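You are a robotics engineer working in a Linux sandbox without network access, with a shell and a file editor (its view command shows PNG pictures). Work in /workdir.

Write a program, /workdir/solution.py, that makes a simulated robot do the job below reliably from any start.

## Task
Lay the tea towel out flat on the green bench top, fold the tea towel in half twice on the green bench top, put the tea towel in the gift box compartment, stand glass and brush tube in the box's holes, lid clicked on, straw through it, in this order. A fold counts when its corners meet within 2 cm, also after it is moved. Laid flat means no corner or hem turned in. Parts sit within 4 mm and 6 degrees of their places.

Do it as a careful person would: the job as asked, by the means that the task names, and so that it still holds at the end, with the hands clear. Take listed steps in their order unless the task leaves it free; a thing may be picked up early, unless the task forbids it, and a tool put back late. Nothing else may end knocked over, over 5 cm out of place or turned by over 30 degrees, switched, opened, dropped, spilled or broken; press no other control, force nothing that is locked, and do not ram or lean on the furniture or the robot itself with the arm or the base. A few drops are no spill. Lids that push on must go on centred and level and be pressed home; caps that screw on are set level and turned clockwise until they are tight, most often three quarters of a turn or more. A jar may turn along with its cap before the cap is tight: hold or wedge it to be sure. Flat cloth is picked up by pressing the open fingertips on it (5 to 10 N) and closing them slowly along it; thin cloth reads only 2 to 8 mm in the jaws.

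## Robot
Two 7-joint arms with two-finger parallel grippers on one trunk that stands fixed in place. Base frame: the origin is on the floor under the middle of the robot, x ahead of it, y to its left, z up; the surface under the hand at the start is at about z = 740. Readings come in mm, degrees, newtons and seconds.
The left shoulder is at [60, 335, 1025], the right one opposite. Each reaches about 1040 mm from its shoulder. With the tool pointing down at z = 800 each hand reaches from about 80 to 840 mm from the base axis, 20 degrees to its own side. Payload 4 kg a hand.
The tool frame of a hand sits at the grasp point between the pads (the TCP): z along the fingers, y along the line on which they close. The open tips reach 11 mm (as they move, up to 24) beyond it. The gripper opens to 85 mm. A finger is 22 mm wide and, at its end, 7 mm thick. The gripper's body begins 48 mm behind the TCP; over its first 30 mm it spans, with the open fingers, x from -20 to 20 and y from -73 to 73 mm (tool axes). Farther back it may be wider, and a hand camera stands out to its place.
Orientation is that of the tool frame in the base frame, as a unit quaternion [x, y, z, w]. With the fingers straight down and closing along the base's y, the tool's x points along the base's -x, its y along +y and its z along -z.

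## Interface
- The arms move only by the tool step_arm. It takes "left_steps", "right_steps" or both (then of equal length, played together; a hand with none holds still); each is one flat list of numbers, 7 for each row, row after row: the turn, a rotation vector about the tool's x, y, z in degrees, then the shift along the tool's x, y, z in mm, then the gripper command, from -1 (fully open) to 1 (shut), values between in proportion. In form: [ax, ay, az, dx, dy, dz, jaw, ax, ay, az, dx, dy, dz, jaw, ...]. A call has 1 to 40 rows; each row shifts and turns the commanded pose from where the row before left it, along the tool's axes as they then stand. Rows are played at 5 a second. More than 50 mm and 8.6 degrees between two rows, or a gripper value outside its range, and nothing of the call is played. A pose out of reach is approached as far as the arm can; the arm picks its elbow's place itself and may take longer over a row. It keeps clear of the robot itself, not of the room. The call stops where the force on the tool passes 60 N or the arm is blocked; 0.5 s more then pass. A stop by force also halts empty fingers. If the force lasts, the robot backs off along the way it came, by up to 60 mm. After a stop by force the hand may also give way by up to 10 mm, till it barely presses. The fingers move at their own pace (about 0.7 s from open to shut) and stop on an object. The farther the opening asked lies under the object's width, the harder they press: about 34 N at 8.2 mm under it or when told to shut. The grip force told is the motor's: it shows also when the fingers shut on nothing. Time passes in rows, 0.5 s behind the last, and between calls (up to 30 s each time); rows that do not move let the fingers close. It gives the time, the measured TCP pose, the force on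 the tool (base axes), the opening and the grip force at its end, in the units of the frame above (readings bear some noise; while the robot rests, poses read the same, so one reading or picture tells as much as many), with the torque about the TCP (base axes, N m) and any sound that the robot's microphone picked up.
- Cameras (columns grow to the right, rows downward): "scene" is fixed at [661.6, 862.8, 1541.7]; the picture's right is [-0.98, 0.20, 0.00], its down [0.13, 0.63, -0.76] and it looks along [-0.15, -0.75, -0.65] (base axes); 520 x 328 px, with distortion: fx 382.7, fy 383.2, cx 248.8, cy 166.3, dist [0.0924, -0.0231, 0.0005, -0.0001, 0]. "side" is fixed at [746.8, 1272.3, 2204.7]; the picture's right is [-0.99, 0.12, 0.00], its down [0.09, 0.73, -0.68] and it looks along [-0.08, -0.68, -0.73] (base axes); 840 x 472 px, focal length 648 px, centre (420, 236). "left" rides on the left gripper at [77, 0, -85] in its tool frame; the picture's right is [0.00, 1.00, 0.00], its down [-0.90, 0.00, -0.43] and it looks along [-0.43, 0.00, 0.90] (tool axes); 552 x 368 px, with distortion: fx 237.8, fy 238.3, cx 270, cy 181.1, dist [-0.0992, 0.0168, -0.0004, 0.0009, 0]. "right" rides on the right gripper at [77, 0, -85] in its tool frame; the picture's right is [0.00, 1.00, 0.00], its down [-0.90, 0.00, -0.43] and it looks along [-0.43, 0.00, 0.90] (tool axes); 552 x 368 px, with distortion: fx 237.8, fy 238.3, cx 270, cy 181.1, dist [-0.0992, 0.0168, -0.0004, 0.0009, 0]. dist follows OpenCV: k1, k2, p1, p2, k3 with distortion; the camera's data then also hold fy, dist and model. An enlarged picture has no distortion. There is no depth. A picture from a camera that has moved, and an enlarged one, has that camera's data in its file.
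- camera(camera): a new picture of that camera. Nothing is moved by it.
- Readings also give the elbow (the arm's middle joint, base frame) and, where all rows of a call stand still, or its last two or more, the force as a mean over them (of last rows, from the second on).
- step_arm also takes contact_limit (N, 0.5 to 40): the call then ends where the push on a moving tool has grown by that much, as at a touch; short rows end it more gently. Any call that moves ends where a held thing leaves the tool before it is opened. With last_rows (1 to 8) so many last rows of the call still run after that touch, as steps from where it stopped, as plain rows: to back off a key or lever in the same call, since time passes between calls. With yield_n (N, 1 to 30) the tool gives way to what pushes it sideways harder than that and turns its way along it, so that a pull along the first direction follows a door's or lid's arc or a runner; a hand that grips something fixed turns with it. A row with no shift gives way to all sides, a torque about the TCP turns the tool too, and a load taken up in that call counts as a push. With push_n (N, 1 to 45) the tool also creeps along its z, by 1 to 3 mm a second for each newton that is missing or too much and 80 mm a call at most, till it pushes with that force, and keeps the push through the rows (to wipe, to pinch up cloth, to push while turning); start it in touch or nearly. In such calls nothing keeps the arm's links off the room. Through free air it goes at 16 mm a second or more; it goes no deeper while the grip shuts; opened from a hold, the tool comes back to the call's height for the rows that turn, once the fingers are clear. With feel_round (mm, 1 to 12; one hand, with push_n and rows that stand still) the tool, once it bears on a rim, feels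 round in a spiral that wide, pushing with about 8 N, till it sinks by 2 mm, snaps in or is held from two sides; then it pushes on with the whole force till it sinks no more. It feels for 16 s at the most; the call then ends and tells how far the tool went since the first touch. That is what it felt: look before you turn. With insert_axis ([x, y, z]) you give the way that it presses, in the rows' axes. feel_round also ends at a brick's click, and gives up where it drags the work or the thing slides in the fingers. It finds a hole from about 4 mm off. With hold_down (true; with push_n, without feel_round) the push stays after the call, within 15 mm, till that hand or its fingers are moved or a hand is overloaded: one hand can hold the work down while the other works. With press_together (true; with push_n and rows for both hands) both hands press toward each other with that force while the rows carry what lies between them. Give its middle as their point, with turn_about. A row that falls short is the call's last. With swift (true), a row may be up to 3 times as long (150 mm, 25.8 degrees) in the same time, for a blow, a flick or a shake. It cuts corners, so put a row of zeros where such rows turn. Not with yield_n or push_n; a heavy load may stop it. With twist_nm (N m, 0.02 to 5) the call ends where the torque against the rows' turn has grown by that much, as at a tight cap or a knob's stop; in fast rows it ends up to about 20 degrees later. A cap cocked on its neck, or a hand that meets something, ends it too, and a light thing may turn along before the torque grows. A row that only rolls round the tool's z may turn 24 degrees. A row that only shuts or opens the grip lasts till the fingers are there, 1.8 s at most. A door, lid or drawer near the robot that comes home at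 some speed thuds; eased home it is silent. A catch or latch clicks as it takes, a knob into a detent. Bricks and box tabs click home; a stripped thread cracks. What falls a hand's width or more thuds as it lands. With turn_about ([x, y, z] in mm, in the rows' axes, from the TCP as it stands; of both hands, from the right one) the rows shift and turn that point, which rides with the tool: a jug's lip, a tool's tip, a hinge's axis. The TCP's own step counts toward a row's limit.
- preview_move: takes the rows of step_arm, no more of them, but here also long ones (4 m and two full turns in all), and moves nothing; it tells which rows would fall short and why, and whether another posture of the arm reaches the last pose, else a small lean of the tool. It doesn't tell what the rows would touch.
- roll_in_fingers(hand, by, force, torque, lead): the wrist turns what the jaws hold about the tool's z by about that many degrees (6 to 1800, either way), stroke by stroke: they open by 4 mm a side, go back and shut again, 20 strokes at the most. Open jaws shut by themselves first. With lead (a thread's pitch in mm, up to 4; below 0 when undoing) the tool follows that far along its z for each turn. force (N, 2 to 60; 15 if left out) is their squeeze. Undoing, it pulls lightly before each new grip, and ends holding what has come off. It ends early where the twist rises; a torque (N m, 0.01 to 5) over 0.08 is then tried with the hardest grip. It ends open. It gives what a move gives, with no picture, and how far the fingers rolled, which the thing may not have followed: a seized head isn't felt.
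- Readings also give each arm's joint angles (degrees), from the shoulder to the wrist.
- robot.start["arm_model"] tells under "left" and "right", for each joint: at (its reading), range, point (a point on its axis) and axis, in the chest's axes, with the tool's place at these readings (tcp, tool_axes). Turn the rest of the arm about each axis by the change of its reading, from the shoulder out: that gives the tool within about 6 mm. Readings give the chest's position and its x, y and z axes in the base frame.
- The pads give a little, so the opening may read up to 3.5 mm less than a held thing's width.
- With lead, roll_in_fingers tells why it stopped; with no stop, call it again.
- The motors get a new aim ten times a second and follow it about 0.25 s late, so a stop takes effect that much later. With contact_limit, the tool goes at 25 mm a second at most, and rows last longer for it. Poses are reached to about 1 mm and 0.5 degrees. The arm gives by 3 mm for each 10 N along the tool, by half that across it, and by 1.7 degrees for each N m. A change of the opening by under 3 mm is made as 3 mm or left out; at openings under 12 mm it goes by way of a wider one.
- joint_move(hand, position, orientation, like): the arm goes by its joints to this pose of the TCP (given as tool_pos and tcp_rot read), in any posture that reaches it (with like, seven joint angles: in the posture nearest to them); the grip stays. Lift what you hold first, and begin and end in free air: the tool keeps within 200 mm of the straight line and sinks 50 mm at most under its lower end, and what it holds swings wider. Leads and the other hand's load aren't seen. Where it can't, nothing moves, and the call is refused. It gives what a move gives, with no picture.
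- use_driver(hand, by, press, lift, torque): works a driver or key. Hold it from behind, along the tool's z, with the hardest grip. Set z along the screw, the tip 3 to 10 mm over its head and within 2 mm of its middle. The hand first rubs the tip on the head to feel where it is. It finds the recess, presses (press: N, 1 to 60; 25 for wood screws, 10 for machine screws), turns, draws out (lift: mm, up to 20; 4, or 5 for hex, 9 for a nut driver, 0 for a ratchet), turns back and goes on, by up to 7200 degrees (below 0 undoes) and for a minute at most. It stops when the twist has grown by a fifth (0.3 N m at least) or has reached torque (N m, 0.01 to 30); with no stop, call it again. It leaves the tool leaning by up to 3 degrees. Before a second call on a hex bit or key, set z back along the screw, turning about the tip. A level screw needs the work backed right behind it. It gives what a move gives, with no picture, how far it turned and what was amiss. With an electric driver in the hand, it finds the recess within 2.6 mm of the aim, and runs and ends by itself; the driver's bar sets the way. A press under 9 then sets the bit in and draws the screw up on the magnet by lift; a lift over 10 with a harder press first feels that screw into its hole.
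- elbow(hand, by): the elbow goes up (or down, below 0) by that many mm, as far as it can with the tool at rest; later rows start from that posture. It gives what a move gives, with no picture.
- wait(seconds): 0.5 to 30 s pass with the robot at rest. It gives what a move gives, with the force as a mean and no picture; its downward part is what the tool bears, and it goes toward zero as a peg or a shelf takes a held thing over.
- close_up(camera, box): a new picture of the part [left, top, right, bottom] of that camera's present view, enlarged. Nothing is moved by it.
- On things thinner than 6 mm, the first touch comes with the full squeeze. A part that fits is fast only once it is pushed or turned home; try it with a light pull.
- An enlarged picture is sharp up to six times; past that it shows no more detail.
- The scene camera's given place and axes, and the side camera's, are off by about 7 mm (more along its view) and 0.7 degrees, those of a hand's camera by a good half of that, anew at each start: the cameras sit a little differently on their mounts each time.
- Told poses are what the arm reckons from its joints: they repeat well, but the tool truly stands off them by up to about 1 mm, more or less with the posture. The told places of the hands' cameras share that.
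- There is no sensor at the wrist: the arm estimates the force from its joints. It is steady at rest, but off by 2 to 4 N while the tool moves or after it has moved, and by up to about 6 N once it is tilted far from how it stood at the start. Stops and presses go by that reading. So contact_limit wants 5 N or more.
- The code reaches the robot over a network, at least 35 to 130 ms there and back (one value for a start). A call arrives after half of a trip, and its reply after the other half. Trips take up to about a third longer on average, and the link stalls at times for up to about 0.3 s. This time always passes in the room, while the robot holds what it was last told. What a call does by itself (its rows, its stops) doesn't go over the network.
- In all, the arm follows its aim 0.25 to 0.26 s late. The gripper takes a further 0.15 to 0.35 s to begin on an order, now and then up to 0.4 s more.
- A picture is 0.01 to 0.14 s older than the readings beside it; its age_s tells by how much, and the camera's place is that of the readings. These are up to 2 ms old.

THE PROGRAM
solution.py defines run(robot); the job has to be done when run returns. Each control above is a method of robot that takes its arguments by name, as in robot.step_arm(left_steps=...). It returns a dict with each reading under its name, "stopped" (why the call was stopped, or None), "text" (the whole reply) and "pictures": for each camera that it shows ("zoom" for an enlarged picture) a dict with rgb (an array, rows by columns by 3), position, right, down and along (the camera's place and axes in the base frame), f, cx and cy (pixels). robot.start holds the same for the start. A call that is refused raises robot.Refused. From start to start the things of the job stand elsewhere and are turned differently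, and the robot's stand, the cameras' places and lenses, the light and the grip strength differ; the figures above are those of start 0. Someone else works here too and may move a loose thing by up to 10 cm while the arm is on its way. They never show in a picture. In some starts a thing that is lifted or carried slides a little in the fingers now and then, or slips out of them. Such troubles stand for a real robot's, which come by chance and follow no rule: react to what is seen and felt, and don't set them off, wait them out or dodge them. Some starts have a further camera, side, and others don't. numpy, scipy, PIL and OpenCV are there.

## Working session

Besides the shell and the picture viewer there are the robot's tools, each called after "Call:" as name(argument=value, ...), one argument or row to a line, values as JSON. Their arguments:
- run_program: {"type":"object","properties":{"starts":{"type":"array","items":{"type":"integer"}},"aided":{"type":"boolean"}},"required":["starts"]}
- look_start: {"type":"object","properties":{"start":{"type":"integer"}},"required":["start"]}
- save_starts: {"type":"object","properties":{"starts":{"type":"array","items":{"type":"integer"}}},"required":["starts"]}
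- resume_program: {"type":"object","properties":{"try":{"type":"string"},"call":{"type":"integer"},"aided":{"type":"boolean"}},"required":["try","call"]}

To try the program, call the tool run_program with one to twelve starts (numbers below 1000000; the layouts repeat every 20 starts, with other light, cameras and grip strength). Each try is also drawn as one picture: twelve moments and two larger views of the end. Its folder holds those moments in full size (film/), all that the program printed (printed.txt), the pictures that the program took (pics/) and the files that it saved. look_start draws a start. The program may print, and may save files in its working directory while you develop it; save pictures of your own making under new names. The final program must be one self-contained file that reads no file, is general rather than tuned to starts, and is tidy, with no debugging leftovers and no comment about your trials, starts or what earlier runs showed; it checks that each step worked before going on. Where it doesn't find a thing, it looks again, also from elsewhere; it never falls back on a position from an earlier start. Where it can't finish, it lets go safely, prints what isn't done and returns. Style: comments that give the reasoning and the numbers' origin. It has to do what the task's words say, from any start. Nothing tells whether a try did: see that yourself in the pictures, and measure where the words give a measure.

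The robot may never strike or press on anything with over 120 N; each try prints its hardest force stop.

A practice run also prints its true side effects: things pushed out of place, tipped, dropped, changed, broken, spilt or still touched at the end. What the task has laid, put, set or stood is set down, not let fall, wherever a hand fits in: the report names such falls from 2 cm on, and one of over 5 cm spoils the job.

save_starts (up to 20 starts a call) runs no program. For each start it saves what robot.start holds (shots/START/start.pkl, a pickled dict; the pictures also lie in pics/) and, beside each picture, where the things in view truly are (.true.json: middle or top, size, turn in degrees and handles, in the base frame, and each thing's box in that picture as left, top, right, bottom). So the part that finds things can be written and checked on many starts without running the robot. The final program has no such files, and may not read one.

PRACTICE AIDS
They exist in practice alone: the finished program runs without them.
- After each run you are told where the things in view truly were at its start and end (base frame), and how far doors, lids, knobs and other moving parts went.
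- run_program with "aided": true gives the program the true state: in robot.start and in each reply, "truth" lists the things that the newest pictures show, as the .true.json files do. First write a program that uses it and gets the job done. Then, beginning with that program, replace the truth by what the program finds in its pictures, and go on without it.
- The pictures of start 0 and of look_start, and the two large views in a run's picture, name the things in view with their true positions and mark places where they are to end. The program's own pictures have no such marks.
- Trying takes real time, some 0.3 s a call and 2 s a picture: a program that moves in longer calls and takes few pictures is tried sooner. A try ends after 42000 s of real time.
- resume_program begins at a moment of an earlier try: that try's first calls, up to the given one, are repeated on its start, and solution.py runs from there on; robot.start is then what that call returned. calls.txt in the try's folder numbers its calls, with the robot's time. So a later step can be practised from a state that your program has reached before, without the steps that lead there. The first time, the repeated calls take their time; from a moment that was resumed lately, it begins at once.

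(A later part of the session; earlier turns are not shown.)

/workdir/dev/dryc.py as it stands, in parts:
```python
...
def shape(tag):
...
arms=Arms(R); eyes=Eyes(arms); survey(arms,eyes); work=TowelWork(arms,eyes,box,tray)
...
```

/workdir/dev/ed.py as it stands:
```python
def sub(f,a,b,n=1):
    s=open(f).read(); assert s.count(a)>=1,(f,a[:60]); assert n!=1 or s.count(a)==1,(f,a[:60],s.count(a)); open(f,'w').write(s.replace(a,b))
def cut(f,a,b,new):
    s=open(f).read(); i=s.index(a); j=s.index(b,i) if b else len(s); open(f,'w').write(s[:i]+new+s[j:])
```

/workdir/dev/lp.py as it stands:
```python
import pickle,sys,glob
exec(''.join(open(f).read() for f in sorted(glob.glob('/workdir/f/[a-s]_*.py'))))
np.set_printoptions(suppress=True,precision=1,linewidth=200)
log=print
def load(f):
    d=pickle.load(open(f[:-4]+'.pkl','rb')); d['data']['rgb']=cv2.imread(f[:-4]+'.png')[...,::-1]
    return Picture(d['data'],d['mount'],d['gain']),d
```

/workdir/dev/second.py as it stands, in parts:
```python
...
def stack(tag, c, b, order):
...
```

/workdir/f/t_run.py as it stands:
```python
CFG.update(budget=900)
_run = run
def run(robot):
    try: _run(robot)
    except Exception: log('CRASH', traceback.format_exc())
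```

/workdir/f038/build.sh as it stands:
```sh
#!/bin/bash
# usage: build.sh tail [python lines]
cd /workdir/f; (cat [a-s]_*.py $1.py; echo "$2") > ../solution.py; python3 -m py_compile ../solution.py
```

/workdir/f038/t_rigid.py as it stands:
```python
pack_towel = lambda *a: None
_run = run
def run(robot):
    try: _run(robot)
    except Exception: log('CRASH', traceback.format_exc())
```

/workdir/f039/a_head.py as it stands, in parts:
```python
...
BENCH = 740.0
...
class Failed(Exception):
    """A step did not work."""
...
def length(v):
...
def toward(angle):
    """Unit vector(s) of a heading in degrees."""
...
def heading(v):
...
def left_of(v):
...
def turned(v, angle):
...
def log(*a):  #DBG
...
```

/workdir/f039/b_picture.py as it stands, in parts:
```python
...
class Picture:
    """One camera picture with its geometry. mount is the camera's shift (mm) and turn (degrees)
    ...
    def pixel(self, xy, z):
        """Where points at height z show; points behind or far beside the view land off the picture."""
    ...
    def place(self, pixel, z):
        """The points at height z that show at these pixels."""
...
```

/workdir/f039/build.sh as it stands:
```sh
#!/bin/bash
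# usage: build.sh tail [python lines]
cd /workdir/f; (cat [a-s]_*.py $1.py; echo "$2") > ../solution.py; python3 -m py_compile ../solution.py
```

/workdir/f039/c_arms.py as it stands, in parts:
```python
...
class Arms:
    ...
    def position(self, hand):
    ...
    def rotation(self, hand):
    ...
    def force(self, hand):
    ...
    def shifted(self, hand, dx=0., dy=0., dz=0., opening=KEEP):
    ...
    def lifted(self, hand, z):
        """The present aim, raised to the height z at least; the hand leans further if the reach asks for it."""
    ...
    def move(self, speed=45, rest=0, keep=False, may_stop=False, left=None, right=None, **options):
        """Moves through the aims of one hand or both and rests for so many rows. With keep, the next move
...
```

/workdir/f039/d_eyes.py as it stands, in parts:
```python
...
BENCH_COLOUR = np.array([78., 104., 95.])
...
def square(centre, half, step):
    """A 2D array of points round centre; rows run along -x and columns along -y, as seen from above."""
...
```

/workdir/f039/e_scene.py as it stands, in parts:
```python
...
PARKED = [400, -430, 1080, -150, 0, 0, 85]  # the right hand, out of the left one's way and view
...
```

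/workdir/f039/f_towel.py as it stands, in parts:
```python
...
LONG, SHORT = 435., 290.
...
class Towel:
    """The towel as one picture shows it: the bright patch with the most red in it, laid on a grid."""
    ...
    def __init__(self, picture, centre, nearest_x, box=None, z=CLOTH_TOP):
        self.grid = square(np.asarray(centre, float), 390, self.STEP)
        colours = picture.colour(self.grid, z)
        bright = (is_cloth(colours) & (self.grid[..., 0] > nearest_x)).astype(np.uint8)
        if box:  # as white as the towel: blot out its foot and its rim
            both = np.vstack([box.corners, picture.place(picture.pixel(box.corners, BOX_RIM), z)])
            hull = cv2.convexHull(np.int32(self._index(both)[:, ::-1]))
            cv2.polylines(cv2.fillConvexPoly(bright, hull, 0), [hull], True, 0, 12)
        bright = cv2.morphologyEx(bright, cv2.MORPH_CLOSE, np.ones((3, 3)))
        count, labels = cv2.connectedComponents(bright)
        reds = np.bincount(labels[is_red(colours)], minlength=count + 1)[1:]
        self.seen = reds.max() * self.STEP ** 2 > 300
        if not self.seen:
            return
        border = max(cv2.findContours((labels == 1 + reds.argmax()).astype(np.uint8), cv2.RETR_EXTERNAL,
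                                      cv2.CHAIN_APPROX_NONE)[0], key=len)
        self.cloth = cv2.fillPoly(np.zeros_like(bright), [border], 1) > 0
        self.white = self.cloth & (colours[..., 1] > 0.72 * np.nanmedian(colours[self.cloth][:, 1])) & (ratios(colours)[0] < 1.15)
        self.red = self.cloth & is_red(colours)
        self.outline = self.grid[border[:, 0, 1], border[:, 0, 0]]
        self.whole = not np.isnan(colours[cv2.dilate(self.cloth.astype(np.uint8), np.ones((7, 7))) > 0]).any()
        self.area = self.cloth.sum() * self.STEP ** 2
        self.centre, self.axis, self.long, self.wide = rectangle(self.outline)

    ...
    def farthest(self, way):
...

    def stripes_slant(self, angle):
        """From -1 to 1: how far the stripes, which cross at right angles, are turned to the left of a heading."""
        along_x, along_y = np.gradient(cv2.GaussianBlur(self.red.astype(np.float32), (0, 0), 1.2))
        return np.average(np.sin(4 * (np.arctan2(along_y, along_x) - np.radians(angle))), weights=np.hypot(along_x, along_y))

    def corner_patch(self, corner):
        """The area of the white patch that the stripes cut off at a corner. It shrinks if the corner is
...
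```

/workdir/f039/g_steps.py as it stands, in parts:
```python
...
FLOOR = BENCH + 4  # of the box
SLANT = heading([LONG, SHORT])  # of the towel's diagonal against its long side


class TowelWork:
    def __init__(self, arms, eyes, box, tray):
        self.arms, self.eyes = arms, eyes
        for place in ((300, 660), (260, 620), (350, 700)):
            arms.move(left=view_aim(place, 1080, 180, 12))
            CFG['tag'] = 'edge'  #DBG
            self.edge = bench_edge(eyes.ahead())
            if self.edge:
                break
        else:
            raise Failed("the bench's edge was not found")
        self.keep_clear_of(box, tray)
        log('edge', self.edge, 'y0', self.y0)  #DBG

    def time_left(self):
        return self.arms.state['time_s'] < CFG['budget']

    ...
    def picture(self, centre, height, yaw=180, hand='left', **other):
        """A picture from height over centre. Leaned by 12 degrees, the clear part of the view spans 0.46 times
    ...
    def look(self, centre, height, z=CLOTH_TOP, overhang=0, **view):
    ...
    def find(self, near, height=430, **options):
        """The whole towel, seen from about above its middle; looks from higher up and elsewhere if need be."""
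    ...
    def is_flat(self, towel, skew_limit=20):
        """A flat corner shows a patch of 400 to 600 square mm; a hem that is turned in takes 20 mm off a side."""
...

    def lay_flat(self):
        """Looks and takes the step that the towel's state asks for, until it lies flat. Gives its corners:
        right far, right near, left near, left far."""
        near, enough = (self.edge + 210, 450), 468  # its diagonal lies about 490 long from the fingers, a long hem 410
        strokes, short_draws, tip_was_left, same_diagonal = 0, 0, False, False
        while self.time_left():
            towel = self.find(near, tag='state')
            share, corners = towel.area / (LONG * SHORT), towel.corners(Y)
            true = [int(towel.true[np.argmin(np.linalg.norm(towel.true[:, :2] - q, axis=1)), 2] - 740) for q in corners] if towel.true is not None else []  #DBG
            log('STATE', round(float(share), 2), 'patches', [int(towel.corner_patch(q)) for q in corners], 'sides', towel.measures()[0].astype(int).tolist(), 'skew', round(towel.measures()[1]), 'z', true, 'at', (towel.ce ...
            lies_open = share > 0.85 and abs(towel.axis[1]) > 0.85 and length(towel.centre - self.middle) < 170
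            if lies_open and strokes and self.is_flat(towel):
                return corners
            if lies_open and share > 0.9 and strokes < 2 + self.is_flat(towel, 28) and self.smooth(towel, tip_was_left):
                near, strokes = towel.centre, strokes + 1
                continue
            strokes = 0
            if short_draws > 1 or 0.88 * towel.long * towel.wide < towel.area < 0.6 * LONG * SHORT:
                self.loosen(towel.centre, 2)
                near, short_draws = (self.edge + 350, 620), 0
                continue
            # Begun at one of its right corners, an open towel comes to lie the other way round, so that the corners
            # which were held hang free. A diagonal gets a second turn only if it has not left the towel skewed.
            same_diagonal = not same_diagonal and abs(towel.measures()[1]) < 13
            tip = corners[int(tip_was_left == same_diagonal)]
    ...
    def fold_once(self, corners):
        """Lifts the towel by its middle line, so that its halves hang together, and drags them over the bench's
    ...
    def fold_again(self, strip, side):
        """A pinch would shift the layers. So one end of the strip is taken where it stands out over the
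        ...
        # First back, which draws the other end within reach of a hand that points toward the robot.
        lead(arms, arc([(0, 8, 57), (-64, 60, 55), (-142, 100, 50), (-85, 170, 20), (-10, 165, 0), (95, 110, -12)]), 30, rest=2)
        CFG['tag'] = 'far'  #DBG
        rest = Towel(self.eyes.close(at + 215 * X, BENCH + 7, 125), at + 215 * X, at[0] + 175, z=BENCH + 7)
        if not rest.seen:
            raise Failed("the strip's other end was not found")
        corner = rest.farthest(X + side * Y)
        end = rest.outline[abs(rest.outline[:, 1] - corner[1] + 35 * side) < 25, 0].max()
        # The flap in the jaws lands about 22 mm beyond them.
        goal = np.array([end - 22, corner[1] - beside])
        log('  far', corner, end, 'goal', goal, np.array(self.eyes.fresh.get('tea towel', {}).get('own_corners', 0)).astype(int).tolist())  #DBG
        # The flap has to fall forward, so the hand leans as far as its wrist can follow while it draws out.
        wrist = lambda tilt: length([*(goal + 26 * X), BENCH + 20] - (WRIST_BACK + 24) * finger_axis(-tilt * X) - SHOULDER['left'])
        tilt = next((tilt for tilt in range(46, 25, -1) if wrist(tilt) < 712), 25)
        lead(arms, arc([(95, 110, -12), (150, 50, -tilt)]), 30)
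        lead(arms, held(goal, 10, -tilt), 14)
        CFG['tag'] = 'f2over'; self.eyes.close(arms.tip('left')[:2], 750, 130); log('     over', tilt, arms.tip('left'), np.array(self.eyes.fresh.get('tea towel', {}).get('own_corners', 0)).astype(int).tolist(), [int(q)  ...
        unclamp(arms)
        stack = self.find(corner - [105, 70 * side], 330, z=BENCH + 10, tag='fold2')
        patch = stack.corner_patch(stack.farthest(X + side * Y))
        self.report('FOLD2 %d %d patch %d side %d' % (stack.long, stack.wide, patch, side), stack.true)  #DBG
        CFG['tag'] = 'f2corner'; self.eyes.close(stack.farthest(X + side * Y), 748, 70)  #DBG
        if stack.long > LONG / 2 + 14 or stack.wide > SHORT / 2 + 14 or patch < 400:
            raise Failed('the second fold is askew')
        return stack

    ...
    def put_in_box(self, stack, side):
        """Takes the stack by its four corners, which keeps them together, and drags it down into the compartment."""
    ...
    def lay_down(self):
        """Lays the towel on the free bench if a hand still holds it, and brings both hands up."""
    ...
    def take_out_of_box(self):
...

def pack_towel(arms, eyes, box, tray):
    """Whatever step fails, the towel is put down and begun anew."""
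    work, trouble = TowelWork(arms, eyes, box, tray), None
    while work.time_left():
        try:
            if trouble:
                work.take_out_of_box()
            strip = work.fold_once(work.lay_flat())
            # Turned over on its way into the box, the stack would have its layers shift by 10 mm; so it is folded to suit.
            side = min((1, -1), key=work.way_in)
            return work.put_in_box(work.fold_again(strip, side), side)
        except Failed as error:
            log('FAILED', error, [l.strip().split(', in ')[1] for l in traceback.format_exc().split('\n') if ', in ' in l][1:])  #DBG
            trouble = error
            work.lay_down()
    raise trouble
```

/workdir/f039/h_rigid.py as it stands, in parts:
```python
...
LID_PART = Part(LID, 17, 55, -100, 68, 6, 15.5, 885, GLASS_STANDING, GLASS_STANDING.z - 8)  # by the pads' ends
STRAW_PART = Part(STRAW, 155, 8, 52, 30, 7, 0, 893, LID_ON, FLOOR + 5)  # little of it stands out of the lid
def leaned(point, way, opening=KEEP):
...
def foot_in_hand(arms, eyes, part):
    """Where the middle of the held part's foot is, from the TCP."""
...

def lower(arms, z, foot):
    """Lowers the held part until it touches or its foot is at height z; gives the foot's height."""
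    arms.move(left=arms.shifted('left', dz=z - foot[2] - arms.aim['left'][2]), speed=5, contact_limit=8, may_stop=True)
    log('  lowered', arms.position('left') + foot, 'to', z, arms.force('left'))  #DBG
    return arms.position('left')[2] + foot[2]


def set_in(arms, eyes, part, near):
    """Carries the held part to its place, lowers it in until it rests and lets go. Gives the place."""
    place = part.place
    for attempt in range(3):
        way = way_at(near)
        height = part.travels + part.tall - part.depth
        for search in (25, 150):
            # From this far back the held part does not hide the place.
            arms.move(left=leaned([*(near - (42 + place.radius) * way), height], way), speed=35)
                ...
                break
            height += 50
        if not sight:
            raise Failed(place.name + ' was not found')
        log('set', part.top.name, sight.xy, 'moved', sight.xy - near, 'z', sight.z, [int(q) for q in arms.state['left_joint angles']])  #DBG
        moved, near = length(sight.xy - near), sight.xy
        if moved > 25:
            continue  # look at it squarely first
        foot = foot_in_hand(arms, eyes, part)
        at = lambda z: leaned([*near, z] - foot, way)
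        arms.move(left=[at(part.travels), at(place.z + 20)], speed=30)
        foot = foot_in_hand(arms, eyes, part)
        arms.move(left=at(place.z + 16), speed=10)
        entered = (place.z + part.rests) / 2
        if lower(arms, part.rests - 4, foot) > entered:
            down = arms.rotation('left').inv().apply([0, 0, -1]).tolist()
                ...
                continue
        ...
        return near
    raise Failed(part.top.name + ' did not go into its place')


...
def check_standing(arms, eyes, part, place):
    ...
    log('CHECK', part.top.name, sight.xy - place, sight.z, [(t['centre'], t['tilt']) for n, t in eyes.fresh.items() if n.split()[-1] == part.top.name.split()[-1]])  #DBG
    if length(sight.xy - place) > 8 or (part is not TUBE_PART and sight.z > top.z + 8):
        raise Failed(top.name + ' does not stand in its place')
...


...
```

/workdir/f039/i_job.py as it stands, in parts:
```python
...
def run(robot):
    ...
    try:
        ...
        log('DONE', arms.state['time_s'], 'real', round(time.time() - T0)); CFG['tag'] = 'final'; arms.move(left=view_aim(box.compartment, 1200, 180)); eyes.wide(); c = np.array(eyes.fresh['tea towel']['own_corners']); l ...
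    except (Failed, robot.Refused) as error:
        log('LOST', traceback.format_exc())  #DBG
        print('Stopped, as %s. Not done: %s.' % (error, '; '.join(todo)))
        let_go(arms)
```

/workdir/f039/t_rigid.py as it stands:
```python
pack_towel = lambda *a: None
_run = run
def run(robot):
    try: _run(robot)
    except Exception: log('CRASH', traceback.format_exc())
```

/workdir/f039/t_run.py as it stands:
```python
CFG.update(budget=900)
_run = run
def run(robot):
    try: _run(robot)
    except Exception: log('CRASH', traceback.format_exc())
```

View /tmp/m.png

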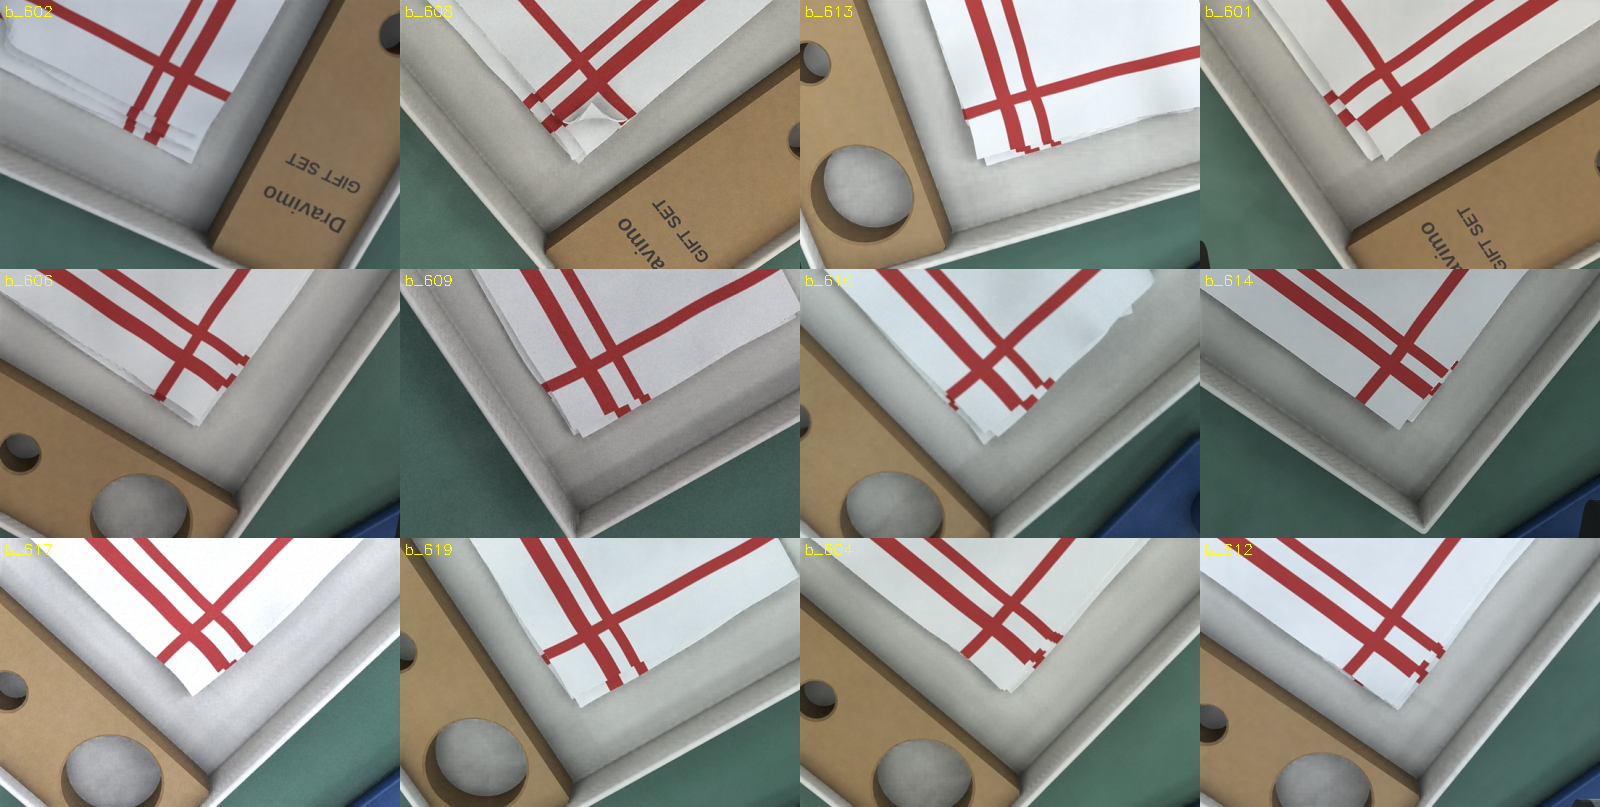

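```bash
cd /workdir; cat > /tmp/e.py <<'E'
exec(open('/workdir/dev/ed.py').read())
f='/workdir/f/f_towel.py'
sub(f,"""        self.grid = square(np.asarray(centre, float), 390, self.STEP)
""","""        self.eye, self.grid = picture.position, square(np.asarray(centre, float), 390, self.STEP)
""")
sub(f,"""    def stripes_slant(self""","""    def jut(self, middle, out, aside):
        \"\"\"When it lies open round middle: how far the corner toward out (along its length) and aside seems
        to stand out beyond its two hems, summed over both.\"\"\"
        a, b = (self.outline - middle) @ out, (self.outline - middle) @ aside
        return (a + b).max() - a[(a > 150) & (abs(b) < 90)].mean() - b[(b > 90) & (abs(a - 110) < 50)].mean()

    def stripes_slant(self""")
f='/workdir/f/g_steps.py'
sub(f,"""SLANT = heading([LONG, SHORT])  # of the towel's diagonal against its long side
""","""SLANT = heading([LONG, SHORT])  # of the towel's diagonal against its long side
PATIENCE = 2400  # seconds for the towel; one go at it takes about 300
""")
sub(f,"CFG['budget']","PATIENCE")
sub(f,'''    def lay_flat(self):
        """Looks and takes the step that the towel's state asks for, until it lies flat. Gives its corners:
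        right far, right near, left near, left far."""
''','''    def curl(self, towel, end):
        """How high a corner stands up at the left (1) or right (-1) end. From above the middle a raised corner
        looks like a flat one; seen from beyond the end, it falls back against its hems."""
        out = end * towel.axis * np.sign(towel.axis[1])
        other = self.look(towel.centre + 320 * out, 430, right=PARKED, tag='curl')
        if not other.seen:
            raise Failed('the towel was not found')
        heights = []
        for aside in (left_of(out), -left_of(out)):
            corner = towel.farthest(out + aside)
            slopes = [(corner - view.eye[:2]) @ (out + aside) / (view.eye[2] - BENCH) for view in (towel, other)]
            heights.append((towel.jut(towel.centre, out, aside) - other.jut(towel.centre, out, aside)) / (slopes[0] - slopes[1]))
            log('CURL', end, round(heights[-1], 1), 'true', towel.true is not None and towel.true[np.argmin(np.linalg.norm(towel.true[:, :2] - corner, axis=1)), 2] - 740, np.array(slopes))  #DBG
        return max(heights)

    def lay_flat(self, side):
        """Looks and takes the step that the towel's state asks for, until it lies flat. Gives its corners:
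        right far, right near, left near, left far."""
''')
sub(f,"""            if lies_open and strokes and self.is_flat(towel):
                return corners
            if lies_open and share""","""            if lies_open and strokes and self.is_flat(towel):
                # A corner that stands up may be turned in by the folds, most of all at the end that is laid over.
                if self.curl(towel, -side) < self.curl_limit and self.curl(towel, side) < self.curl_limit + 6:
                    return corners
                self.curl_limit += 1.5  # a crease can be too set to go
            elif lies_open and share""")
sub(f,"""        self.arms, self.eyes = arms, eyes
        for place""","""        self.arms, self.eyes, self.curl_limit = arms, eyes, 11
        for place""")
sub(f,"""        # The flap in the jaws lands about 22 mm beyond them.
        goal = np.array([end - 22,""","""        # The flap in the jaws lands about 20 mm beyond them.
        goal = np.array([end - 20,""")
sub(f,"""        patch = stack.corner_patch(stack.farthest(X + side * Y))
""","""        outermost = stack.farthest(X + side * Y)
        patch = stack.corner_patch(outermost)
""")
sub(f,"""        if stack.long > LONG / 2 + 14 or stack.wide > SHORT / 2 + 14 or patch < 400:
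""","""        log('  beyond', outermost - corner)  #DBG
        # Lower layers that stick out by 10 mm swell the corner's patch to 770; a flap that overshoots moves the corner.
        if stack.long > LONG / 2 + 14 or stack.wide > SHORT / 2 + 14 or not 400 < patch < 770 or length(outermost - corner) > 14:
""")
cut(f,"def pack_towel(",None,'''def pack_towel(arms, eyes, box, tray):
    """Whatever step fails, the towel is put down and begun anew."""
    work, trouble = TowelWork(arms, eyes, box, tray), None
    for _ in range(10):
        try:
            if trouble:
                work.lay_down()
                work.take_out_of_box()
            # Turned over on its way into the box, the stack would have its layers shift by 10 mm; so it is folded to suit.
            side = min((1, -1), key=work.way_in)
            strip = work.fold_once(work.lay_flat(side))
            return work.put_in_box(work.fold_again(strip, side), side)
        except (Failed, ValueError) as error:  # the latter where an outline lacks the part that is looked for
            log('FAILED', error, [l.strip().split(', in ')[1] for l in traceback.format_exc().split('\\n') if ', in ' in l][1:])  #DBG
            trouble = error
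            if not work.time_left():
                break
    work.lay_down()
    raise trouble


''')
f='/workdir/f/h_rigid.py'
cut(f,"def lower(","def set_in(",'''def sinks(arms, part, foot):
    """Lowers the held part until it touches, and on if that was only a rub in the hole. Tells whether it
    has come down to its rest."""
    height = part.place.z
    while True:
        arms.move(left=arms.shifted('left', dz=part.rests - 4 - foot[2] - arms.aim['left'][2]), speed=5, contact_limit=8, may_stop=True)
        log('  lowered', arms.position('left') + foot, 'to', part.rests, arms.force('left'))  #DBG
        before, height = height, arms.position('left')[2] + foot[2]
        if not part.rests + 5 < height < before - 2:
            return height < min(part.rests + 15, (part.rests + part.place.z) / 2)


# Steps of 4 mm, as the lid's bore takes the straw from 2.5 mm off; most of them along the fingers'
# way, in which the straw can tilt in the jaws.
HOPS = ((4, 0), (-4, 0), (2, 3.5), (-2, -3.5), (-2, 3.5), (2, -3.5), (8, 0), (-8, 0),
        (6, 3.5), (-6, -3.5), (-6, 3.5), (6, -3.5), (12, 0), (-12, 0))


def finds_way_in(arms, part, foot, near, way, spiral):
    """For a part that has landed beside its hole. The thin straw would stick on the lid and tilt if it
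    were slid, so it is set down step by step; the others are felt in."""
    if part is not STRAW_PART:
        down = arms.rotation('left').inv().apply([0, 0, -1]).tolist()
        arms.move(left=arms.shifted('left'), rest=2, push_n=10, feel_round=spiral, insert_axis=down, may_stop=True)
        log('  felt', arms.position('left') + foot - [*near, 0], arms.force('left'))  #DBG
        return sinks(arms, part, foot)
    for hop in HOPS:
        clear = max(arms.position('left')[2] + foot[2], part.place.z) + 6
        aim = leaned([*(near + turned(hop, heading(way))), clear] - foot, way)
        arms.move(left=[arms.lifted('left', aim[2]), aim], speed=6)
        if sinks(arms, part, foot):
            return True
    return False


''')
cut(f,"        entered = (place.z + part.rests) / 2","    raise Failed(part.top.name + ' did not go",'''        if sinks(arms, part, foot) or finds_way_in(arms, part, foot, near, way, 4 + 3 * attempt):
            arms.move(left=[arms.shifted('left', opening=part.gap), arms.shifted('left', dz=part.depth + 45)], speed=15)
            return near
        arms.move(left=arms.shifted('left', dz=part.travels + part.tall - part.depth - arms.aim['left'][2]), speed=20)
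''')
sub(f,"""        foot = foot_in_hand(arms, eyes, part)
        at = lambda""","""        near = near + turned(CFG.get('inject', {}).get(part.top.name, [0, 0]), heading(way))  #DBG
        foot = foot_in_hand(arms, eyes, part)
        at = lambda""")
sub(f,"""    if length(sight.xy - place) > 8 or (part""","""    # The light box may have slid along as a part was felt in. On the insert, a part would stand 26 mm higher.
    if length(sight.xy - place) > (8 if part is LID_PART else 25) or (part""")
f='/workdir/f/i_job.py'
sub(f,"    except (Failed, robot.Refused) as error:","    except Exception as error:")
sub(f,"""print('Stopped, as %s. Not done: %s.' % (error, '; '.join(todo)))""","""print('Stopped: %s. Not done: %s.' % (error, '; '.join(todo)))""")
sub('/workdir/f/t_run.py',"CFG.update(budget=900)\n","PATIENCE = 1100\n")
E
python3 /tmp/e.py; cat dev/dryc.py; cat dev/fake.py | head -70
```

```text
"""dry run of the cloth steps: scripted towel shapes, IK reach check"""
import os,sys; os.makedirs('/tmp/dry',exist_ok=True); os.chdir('/tmp/dry')
exec(open('/workdir/dev/lp.py').read())
sys.path.insert(0,'/workdir/dev'); import fake
L=int(sys.argv[1]); R=fake.Fake(L); T=R.T; XE=T['green bench top']['top'][0]-405
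if len(sys.argv)>2: log=lambda *a:None
K=np.array(T['gift box compartment']['top'][:2]); ax=unit(K-T['gift box']['centre'][:2]); ins=K-145*ax
box=Box(ins,ins,ax,ins,K,corners_of(ins+109*ax,ax,300,290)); tc=np.array(T['narrow parts tray']['centre'][:2]); tray=Tray(tc,-Y,corners_of(tc,-Y,280,95))
survey=lambda a,e,h='left':(a.move(**{'right':PARKED,h:view_aim(LOOKOUTS[0],1280,165 if h=='left' else -195)}),(box,tray))[1]
cnt={}; CUR=['']
def shape(tag):
    n=cnt[tag]=cnt.get(tag,0)+1; y=work.y0+217 if tag!='edge' else 0
    if tag=='edge': return (900,900),0,10,10
    if tag=='state': return ((XE+180,450),30,250,120) if n==1 else ((XE+200,y),92,435,290)
    if tag=='tail':
        t=arms.tip('left')[:2]; return t-240*toward(55),55,480,70
    if tag=='diag': return (XE+240,work.y0+220),58+CFG.get('sl',0),420,220
    if tag=='fold1': return (XE+150,y),91,435,141
    if tag=='end': return ([XE+290,XE+237,XE+194,XE+155,XE+96][n-1],640),2 if n<4 else -33*side,435 if n<4 else 217,141
    if tag in('far','f2over','hang'): return (XE+80,640),1,300,141
    if tag=='fold2': return (XE+122,640),1,217,141
    return K,heading(left_of(ax)),217,141
def close_up(camera,box):
    p,Rr=R.p[camera]; c,s=toward(25.5); A=Rr.apply([[0,1,0],[-c,0,-s],[-s,0,c]]); k=552/(box[2]-box[0])
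    d=dict(position=p+Rr.apply(CAMERA),right=A[0],down=A[1],along=A[2],f=238*k,cx=(270-box[0])*k,cy=(181-box[1])*k)
    H=int((box[3]-box[1])*k); P=Picture(d).place(np.stack(np.meshgrid(np.arange(552)+.5,np.arange(H)+.5),-1),742)
    CUR[0]=CFG.get('tag'); m,a,l,w=shape(CFG.get('tag')); u,v=np.abs((P-m)@toward(a)),np.abs((P-m)@toward(a+90))
    im=np.where((P[...,0]>XE)[...,None],BENCH_COLOUR,[50,52,55]); on=(u<l/2)&(v<w/2); im[on]=200
    im[on&((abs(l/2-u-30)<3)|(abs(w/2-v-23)<4))]=[150,55,55]; d['rgb']=im.astype(np.uint8)
    return dict(pictures={'zoom':d})
R.close_up=close_up; R.camera=lambda camera:close_up(camera,[0,0,552,368]); R.st['stopped']=None; R.st['text']=''
CFG.update(budget=1000)
Towel.corner_patch=lambda s,c:500
Towel.stripes_slant=lambda s,a:float(os.environ.get('SL',-1))
_f=Towel.farthest
def _far(s,w):
    if abs(heading(w)-68)<1: return np.array([XE+295.,work.y0+440])
    return _f(s,w)
Towel.farthest=_far
_i=Towel.__init__
def _init(s,*a,**k):
    tag=CUR[0]; _i(s,*a,**k)
    if tag=='diag': s.outline=np.array([[XE+415.,work.y0+190],[XE+310.,work.y0+35]])
Towel.__init__=_init
arms=Arms(R); eyes=Eyes(arms); survey(arms,eyes); work=TowelWork(arms,eyes,box,tray)
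side=min((1,-1),key=work.way_in); print('side',side,work.way_in(side)); c=corners_of(work.middle,Y,435,290)[[0,1,3,2]]; cnt['state']=1
for k,w in ((0,X-Y),(1,-X-Y)):
    tw=work.find(work.middle,tag='state'); print('start',k,work.in_reach(c[k:k+1]),round(work.stretch(c[k],unit(w),400))); Towel.stripes_slant=lambda s,a:2*k-1
    print('open',work.open_up()); work.smooth(work.find(work.middle,tag='state'),bool(k))
if os.environ.get('ALL'):
    work.stripes_in_box=lambda f=work.stripes_in_box:(f(),corners_of(K,X,220,135))[1]; work.put_in_box(work.fold_again(work.fold_once(c+eval(os.environ.get('DR','0'))),side),side); print('-- out'); work.lay_down(); work.take_out_of_box()
print('done',R.st['time_s'])
"""dry run: checks rows and reach with the kinematic model; truth is static"""
import sys, pickle, json, numpy as np
sys.path.insert(0,'/workdir/dev'); sys.path.insert(0,'/workdir')
from kin import *
class Fake:
    class Refused(Exception): pass
    def __init__(s,i,things=None):
        s.start=pickle.load(open(f'/workdir/shots/{i}/start.pkl','rb')); T={}
        for c in s.start['pictures']:
            for t in json.load(open(f'/workdir/shots/{i}/pics/000_{c}.true.json'))['things']: T[t['name']]=t
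        s.start['truth']=list(T.values()); s.T=T; s.st=dict(s.start)
        s.p={h:(np.array(s.st[h+'_tool_pos']),Rot.from_quat(s.st[h+'_tcp_rot'])) for h in('left','right')}
    def step_arm(s,**k):
        for h in s.p:
            if h+'_steps' in k:
                R_=np.reshape(k[h+'_steps'],(-1,7)); assert len(R_)<=40; p,R=s.p[h]; q=np.array(s.st[h+'_joint angles'])
                for i,r in enumerate(R_):
                    assert np.linalg.norm(r[:3])<=8.6 and np.linalg.norm(r[3:6])<=50,r
                    p=p+R.apply(r[3:6]); R=R*Rot.from_rotvec(r[:3],degrees=True)
                    if i%4==3 or i==len(R_)-1:
                        q,e=ik(h,p,R,q)
                        if e>2: print('unreachable',h,p.round(),e.round(),q.round())
                s.st[h+'_gripper_width']=max(3,(1-R_[-1][6])*42.5)
                s.p[h]=p,R; s.st[h+'_tool_pos']=p.round(1).tolist(); s.st[h+'_tcp_rot']=R.as_quat().tolist(); s.st[h+'_joint angles']=q.tolist()
        s.st['time_s']+=len(R_)*.2+.6
        return dict(s.st)
    def joint_move(s,hand,position,orientation,like):
        R=Rot.from_quat(orientation); q,e=ik(hand,np.array(position,float),R,np.array(S['arm_model'][hand]['at']))
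        s.p[hand]=np.array(position,float),R; s.st[hand+'_tool_pos']=list(position); s.st[hand+'_tcp_rot']=list(orientation); s.st[hand+'_joint angles']=q.tolist(); print('JOINT MOVE',hand,q.round())
        return dict(s.st)
    def camera(s,**k):
        s.T['tea towel']['own_corners']=s.seq.pop(0) if s.seq else s.T['tea towel']['own_corners']
        return dict(s.st)
    def close_up(s,**k): return dict(s.st)
```

```bash
cd /workdir; python3 - <<'E'
exec(open('/workdir/dev/ed.py').read())
f='/workdir/dev/dryc.py'
sub(f,"    if tag=='tail':","    if tag=='curl': return (XE+200,y),92,435,290\n    if tag=='tail':")
sub(f,"if os.environ.get('ALL'):","tw=work.find(work.middle,tag='state'); print('curl',[round(work.curl(tw,e),1) for e in (-side,side)])\nif os.environ.get('ALL'):")
E
cat > dev/syn_curl.py <<'E'
exec(open('/workdir/dev/lp.py').read())
p0,d=load(sorted(glob.glob('/workdir/runs/039_start609/s*_state.png'))[-1]); D=d['data']; print(D['rgb'].shape,D['f'],np.round(D['position']))
def view(xy,pts,turn,mid):
    dd=dict(D); dd['position']=np.array([*xy,1170.]); P=Picture(dd)
    im=np.zeros((D['rgb'].shape[0]*4,D['rgb'].shape[1]*4,3),np.uint8); im[:]=BENCH_COLOUR
    W=lambda q:np.int32(np.round(4*P.pixel(np.array([turned(k[:2],turn)+mid for k in q]),np.array([k[2]+740 for k in q]))-.5))
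    for poly in pts: cv2.fillPoly(im,[W(poly)],(200,200,200))
    cv2.fillPoly(im,[W([(-100,-200,2),(-90,-200,2),(-90,200,2),(-100,200,2)])],(150,55,55))
    dd['rgb']=cv2.resize(im,None,fx=.25,fy=.25,interpolation=cv2.INTER_AREA); return Picture(dd,np.random.randn(6)*[1,1,1.5,.15,.15,.4])
class W(TowelWork):
    def __init__(s): pass
    def look(s,c,h,**k): t=Towel(view(c,s.pts,s.turn,s.mid),c,200); t.true=None; return t
log=lambda *a:None
for leg,phi in ((21,0),(21,30),(21,54),(21,90),(42,20),(42,37),(42,48)):
    out=[]
    for i in range(8):
        w=W(); w.turn=np.random.randn()*4; w.mid=np.array([450,480.])+np.random.randn(2)*20; h=leg/2**.5; z=h*np.sin(np.radians(phi)); inw=h*(1-np.cos(np.radians(phi)))/2**.5
        w.pts=[[(-145,-217,2),(145,-217,2),(145,217-leg,2),(145-leg,217,2),(-145,217,2)],[(145,217-leg,2),(145-inw,217-inw,2+z),(145-leg,217,2)]]
        out.append(round(w.curl(w.look(w.mid+np.random.randn(2)*[15,30],430),1),1))
    print(leg,phi,'z',round(z,1),np.array(out))
E
python3 dev/syn_curl.py; for L in 1 4 13 19; do ALL=1 python3 dev/dryc.py $L q 2>&1 | tr '\n' ';' | cut -c1-600; echo; done
```

```text
(372, 552, 3) 306.7 [ 474.  480. 1170.]
21 0 z 0.0 [ 0.4  0.1  0.1  0.2  1.4 -0.3  0.5 -0.2]
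21 30 z 7.4 [9.6 6.3 5.6 9.1 6.3 7.7 9.3 4.8]
21 54 z 12.0 [12.6 12.3 13.  11.1 10.6 11.2 12.6 13.3]
21 90 z 14.8 [14.4 13.5 14.8 13.7 13.9 14.1 12.7 15.3]
42 20 z 10.2 [ 9.8 11.7  9.8  9.5 11.1 11.2 10.   9.8]
42 37 z 17.9 [19.  19.4 18.4 19.4 18.6 18.6 18.  19.2]
42 48 z 22.1 [24.4 23.1 23.  21.6 21.  22.2 23.7 20.4]
side 1 (24.341089936692526, -90.00000000000001);start 0 [ True] 481;open False;start 1 [ True] 481;open True;curl [np.float64(0.2), np.float64(0.0)];-- out;JOINT MOVE left [-4. 15. -4. 79.  1. 86. -0.];JOINT MOVE right [-21.  17. -28.  79.   8.  86.  -7.];done 362.2000000000001;

side -1 (15.578021510432176, 19.440034828176195);start 0 [ True] 481;open False;start 1 [ True] 481;open True;curl [np.float64(-0.8), np.float64(0.7)];-- out;JOINT MOVE left [-4. 15. -4. 79.  1. 86. -0.];JOINT MOVE right [-21.  17. -28.  79.   8.  86.  -7.];done 357.0000000000001;

side -1 (16.125818418080055, -14.420773127510984);start 0 [ True] 481;open False;start 1 [False] 481;open True;curl [np.float64(-1.7), np.float64(2.0)];-- out;JOINT MOVE left [-4. 15. -4. 79.  1. 86. -0.];JOINT MOVE right [-21.  17. -28.  79.   8.  86.  -7.];done 354.80000000000007;

side -1 (1.4368539633932507, 3.179830119864235);start 0 [ True] 481;open False;start 1 [False] 481;open True;curl [np.float64(-0.0), np.float64(1.9)];-- out;JOINT MOVE left [-4. 15. -4. 79.  1. 86. -0.];JOINT MOVE right [-21.  17. -28.  79.   8.  86.  -7.];done 354.40000000000003;
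```

```bash
cd /workdir; python3 - <<'E'
exec(open('/workdir/dev/ed.py').read())
f='/workdir/f/h_rigid.py'
sub(f,"""        near = near + turned(CFG.get('inject', {}).get(part.top.name, [0, 0]), heading(way))  #DBG
""","")
sub(f,"""        arms.move(left=at(place.z + 16), speed=10)
""","""        foot = foot + [*turned(CFG.get('inject', {}).get(part.top.name, [0, 0]), heading(way)), 0]  #DBG
        arms.move(left=at(place.z + 16), speed=10)
""")
open('/workdir/f/t_rigid.py','w').write('''pack_towel = lambda *a: None
_run = run
def run(robot):
    rng = np.random.default_rng(int(abs(robot.start['left_tool_pos'][0] * 10 + robot.start['right_tool_pos'][2] * 10)))
    CFG['inject'] = {'the straw': rng.uniform(3.5, 6) * toward(rng.uniform(0, 360)) * [1.5, 0.9], 'the brush tube': rng.uniform(2, 4) * toward(rng.uniform(0, 360)) * [1.6, 0.8]}
    log('INJECT', CFG['inject'])
    try: _run(robot)
    except Exception: log('CRASH', traceback.format_exc())
''')
E
f/build.sh t_rigid
```

```text
(no output)
```

Call:
run_program(
  starts=[604,612,613,602,610,614],
  aided=true,
)

```text
start 604: the program ran to its end; ended at 180 s after 117 calls; force stops 0; side effects: none; picture: runs/040_start604/film.png
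truly, at the start (base frame, mm): tea towel middle [502.0, 482.0, 760.0], its own corners [[609.0, 583.0, 765.0], [577.0, 494.0, 743.0], [408.0, 396.0, 741.0], [581.0, 525.0, 775.0]], 22% lying open; green bench top top [680.0, 280.0, 740.0], turned 90.0 degrees; gift box compartment top [653.0, -5.0, 744.0], turned -71.0 degrees; gift box middle [641.0, 29.0, 760.0], turned -71.0 degrees; gift glass middle [366.0, -47.0, 801.0], turned 89.0 degrees; short steel straw middle [365.0, -117.0, 822.0], turned 89.0 degrees; green brush tube middle [364.0, -173.0, 801.0], turned 89.0 degrees; dark gift lid middle [368.0, 35.0, 753.0], turned 89.0 degrees; narrow parts tray middle [366.0, -65.0, 754.0], turned -91.0 degrees
truly, at the end (base frame, mm): tea towel middle [502.0, 482.0, 760.0], its own corners [[609.0, 583.0, 765.0], [577.0, 494.0, 743.0], [408.0, 396.0, 741.0], [581.0, 525.0, 775.0]], 22% lying open; green bench top top [680.0, 280.0, 740.0], turned 90.0 degrees; gift box compartment top [652.0, -5.0, 744.0], turned -70.0 degrees; gift box middle [640.0, 29.0, 760.0], turned -70.0 degrees; gift glass middle [514.0, 101.0, 800.0], turned 96.0 degrees; short steel straw middle [413.0, 169.0, 744.0], turned 81.0 degrees; green brush tube middle [588.0, 127.0, 800.0], turned 100.0 degrees; dark gift lid middle [514.0, 101.0, 855.0], turned 92.0 degrees; narrow parts tray middle [366.0, -65.0, 754.0], turned -91.0 degrees
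Stopped: the straw does not stand in the lid. Not done: the straw through the lid.

start 612: the program ran to its end; ended at 161 s after 108 calls; force stops 0; side effects: none; picture: runs/040_start612/film.png
truly, at the start (base frame, mm): tea towel middle [459.0, 380.0, 762.0], its own corners [[592.0, 455.0, 757.0], [560.0, 375.0, 743.0], [359.0, 328.0, 741.0], [433.0, 436.0, 763.0]], 23% lying open; green bench top top [630.0, 230.0, 740.0], turned 90.0 degrees; gift box compartment top [568.0, -44.0, 744.0], turned -72.0 degrees; gift box middle [557.0, -10.0, 760.0], turned -72.0 degrees; gift glass middle [297.0, -73.0, 801.0], turned 92.0 degrees; short steel straw middle [299.0, -143.0, 822.0], turned 92.0 degrees; green brush tube middle [302.0, -199.0, 801.0], turned 92.0 degrees; dark gift lid middle [293.0, 9.0, 753.0], turned 92.0 degrees; narrow parts tray middle [297.0, -91.0, 754.0], turned -88.0 degrees
truly, at the end (base frame, mm): tea towel middle [459.0, 380.0, 762.0], its own corners [[592.0, 455.0, 757.0], [560.0, 375.0, 743.0], [359.0, 328.0, 741.0], [433.0, 436.0, 763.0]], 23% lying open; green bench top top [630.0, 230.0, 740.0], turned 90.0 degrees; gift box compartment top [568.0, -44.0, 744.0], turned -72.0 degrees; gift box middle [557.0, -10.0, 760.0], turned -72.0 degrees; gift glass middle [434.0, 65.0, 800.0], turned 101.0 degrees; short steel straw middle [433.0, 66.0, 827.0], turned 102.0 degrees; green brush tube middle [509.0, 91.0, 800.0], turned 100.0 degrees; dark gift lid middle [434.0, 65.0, 857.0], turned 104.0 degrees; narrow parts tray middle [297.0, -91.0, 754.0], turned -88.0 degrees
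The gift box is packed.

start 613: the program ran to its end; ended at 181 s after 116 calls; force stops 0; side effects: none; picture: runs/040_start613/film.png
truly, at the start (base frame, mm): tea towel middle [399.0, 420.0, 763.0], its own corners [[456.0, 535.0, 741.0], [484.0, 442.0, 741.0], [306.0, 312.0, 742.0], [442.0, 476.0, 784.0]], 22% lying open; green bench top top [630.0, 280.0, 740.0], turned 90.0 degrees; gift box compartment top [566.0, 19.0, 744.0], turned -104.0 degrees; gift box middle [575.0, 54.0, 760.0], turned -104.0 degrees; gift glass middle [313.0, 25.0, 801.0], turned 92.0 degrees; short steel straw middle [315.0, -45.0, 822.0], turned 92.0 degrees; green brush tube middle [316.0, -101.0, 801.0], turned 92.0 degrees; dark gift lid middle [311.0, 107.0, 753.0], turned 92.0 degrees; narrow parts tray middle [314.0, 7.0, 754.0], turned -88.0 degrees
truly, at the end (base frame, mm): tea towel middle [399.0, 420.0, 763.0], its own corners [[456.0, 535.0, 741.0], [484.0, 442.0, 741.0], [306.0, 312.0, 742.0], [442.0, 476.0, 784.0]], 22% lying open; green bench top top [630.0, 280.0, 740.0], turned 90.0 degrees; gift box compartment top [567.0, 18.0, 744.0], turned -105.0 degrees; gift box middle [576.0, 53.0, 760.0], turned -105.0 degrees; gift glass middle [512.0, 183.0, 800.0], turned 99.0 degrees; short steel straw middle [511.0, 182.0, 826.0], turned 101.0 degrees; green brush tube middle [589.0, 163.0, 800.0], turned 100.0 degrees; dark gift lid middle [512.0, 183.0, 857.0], turned 101.0 degrees; narrow parts tray middle [313.0, 7.0, 754.0], turned -89.0 degrees
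The gift box is packed.

start 602: the program ran to its end; ended at 181 s after 91 calls; force stops 0; side effects: none; picture: runs/040_start602/film.png
truly, at the start (base frame, mm): tea towel middle [440.0, 440.0, 765.0], its own corners [[537.0, 543.0, 748.0], [520.0, 448.0, 742.0], [348.0, 357.0, 741.0], [416.0, 488.0, 788.0]], 19% lying open; green bench top top [630.0, 280.0, 740.0], turned 90.0 degrees; gift box compartment top [649.0, 102.0, 744.0], turned 43.0 degrees; gift box middle [623.0, 77.0, 760.0], turned 43.0 degrees; gift glass middle [305.0, 35.0, 801.0], turned 87.0 degrees; short steel straw middle [301.0, -35.0, 822.0], turned 87.0 degrees; green brush tube middle [299.0, -91.0, 801.0], turned 87.0 degrees; dark gift lid middle [309.0, 117.0, 753.0], turned 87.0 degrees; narrow parts tray middle [304.0, 17.0, 754.0], turned -93.0 degrees
truly, at the end (base frame, mm): tea towel middle [440.0, 440.0, 765.0], its own corners [[537.0, 543.0, 748.0], [520.0, 448.0, 742.0], [348.0, 357.0, 741.0], [416.0, 488.0, 788.0]], 19% lying open; green bench top top [630.0, 280.0, 740.0], turned 90.0 degrees; gift box compartment top [647.0, 128.0, 744.0], turned 42.0 degrees; gift box middle [620.0, 104.0, 760.0], turned 42.0 degrees; gift glass middle [601.0, -42.0, 800.0], turned 101.0 degrees; short steel straw middle [301.0, -35.0, 822.0], turned 87.0 degrees; green brush tube middle [296.0, -148.0, 767.0], turned -60.0 degrees; dark gift lid middle [309.0, 117.0, 753.0], turned 87.0 degrees; narrow parts tray middle [304.0, 17.0, 754.0], turned -93.0 degrees
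Stopped: the brush tube was not found. Not done: the brush tube in its hole; the lid on the glass; the straw through the lid.

start 610: the program ran to its end; ended at 190 s after 126 calls; force stops 0; side effects: none; picture: runs/040_start610/film.png
truly, at the start (base frame, mm): tea towel middle [373.0, 376.0, 764.0], its own corners [[433.0, 502.0, 755.0], [477.0, 387.0, 741.0], [287.0, 290.0, 741.0], [412.0, 370.0, 763.0]], 21% lying open; green bench top top [630.0, 230.0, 740.0], turned 90.0 degrees; gift box compartment top [537.0, -181.0, 744.0], turned -94.0 degrees; gift box middle [539.0, -145.0, 760.0], turned -94.0 degrees; gift glass middle [303.0, -33.0, 801.0], turned 92.0 degrees; short steel straw middle [305.0, -103.0, 822.0], turned 92.0 degrees; green brush tube middle [307.0, -158.0, 801.0], turned 92.0 degrees; dark gift lid middle [300.0, 49.0, 753.0], turned 92.0 degrees; narrow parts tray middle [303.0, -51.0, 754.0], turned -88.0 degrees
truly, at the end (base frame, mm): tea towel middle [373.0, 376.0, 764.0], its own corners [[433.0, 502.0, 755.0], [477.0, 387.0, 741.0], [287.0, 290.0, 741.0], [412.0, 370.0, 763.0]], 21% lying open; green bench top top [630.0, 230.0, 740.0], turned 90.0 degrees; gift box compartment top [538.0, -179.0, 744.0], turned -94.0 degrees; gift box middle [541.0, -143.0, 760.0], turned -94.0 degrees; gift glass middle [454.0, -26.0, 800.0], turned 102.0 degrees; short steel straw middle [453.0, -25.0, 827.0], turned 112.0 degrees; green brush tube middle [533.0, -33.0, 800.0], turned 100.0 degrees; dark gift lid middle [454.0, -26.0, 855.0], turned 102.0 degrees; narrow parts tray middle [304.0, -50.0, 754.0], turned -88.0 degrees
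The gift box is packed.

start 614: the program ran to its end; ended at 168 s after 111 calls; force stops 0; side effects: none; picture: runs/040_start614/film.png
truly, at the start (base frame, mm): tea towel middle [418.0, 414.0, 763.0], its own corners [[509.0, 533.0, 757.0], [511.0, 451.0, 741.0], [336.0, 317.0, 741.0], [471.0, 474.0, 782.0]], 22% lying open; green bench top top [630.0, 230.0, 740.0], turned 90.0 degrees; gift box compartment top [565.0, 40.0, 744.0], turned 114.0 degrees; gift box middle [580.0, 7.0, 760.0], turned 114.0 degrees; gift glass middle [306.0, -44.0, 801.0], turned 96.0 degrees; short steel straw middle [313.0, -114.0, 822.0], turned 96.0 degrees; green brush tube middle [319.0, -170.0, 801.0], turned 96.0 degrees; dark gift lid middle [297.0, 37.0, 753.0], turned 96.0 degrees; narrow parts tray middle [308.0, -62.0, 754.0], turned -84.0 degrees
truly, at the end (base frame, mm): tea towel middle [418.0, 414.0, 763.0], its own corners [[509.0, 533.0, 757.0], [511.0, 451.0, 741.0], [336.0, 317.0, 741.0], [471.0, 474.0, 782.0]], 22% lying open; green bench top top [630.0, 230.0, 740.0], turned 90.0 degrees; gift box compartment top [565.0, 40.0, 744.0], turned 114.0 degrees; gift box middle [580.0, 7.0, 760.0], turned 114.0 degrees; gift glass middle [712.0, -55.0, 800.0], turned 149.0 degrees; short steel straw middle [711.0, -55.0, 826.0], turned 148.0 degrees; green brush tube middle [639.0, -87.0, 800.0], turned 130.0 degrees; dark gift lid middle [712.0, -55.0, 855.0], turned 149.0 degrees; narrow parts tray middle [311.0, -61.0, 754.0], turned -85.0 degrees
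The gift box is packed.
```

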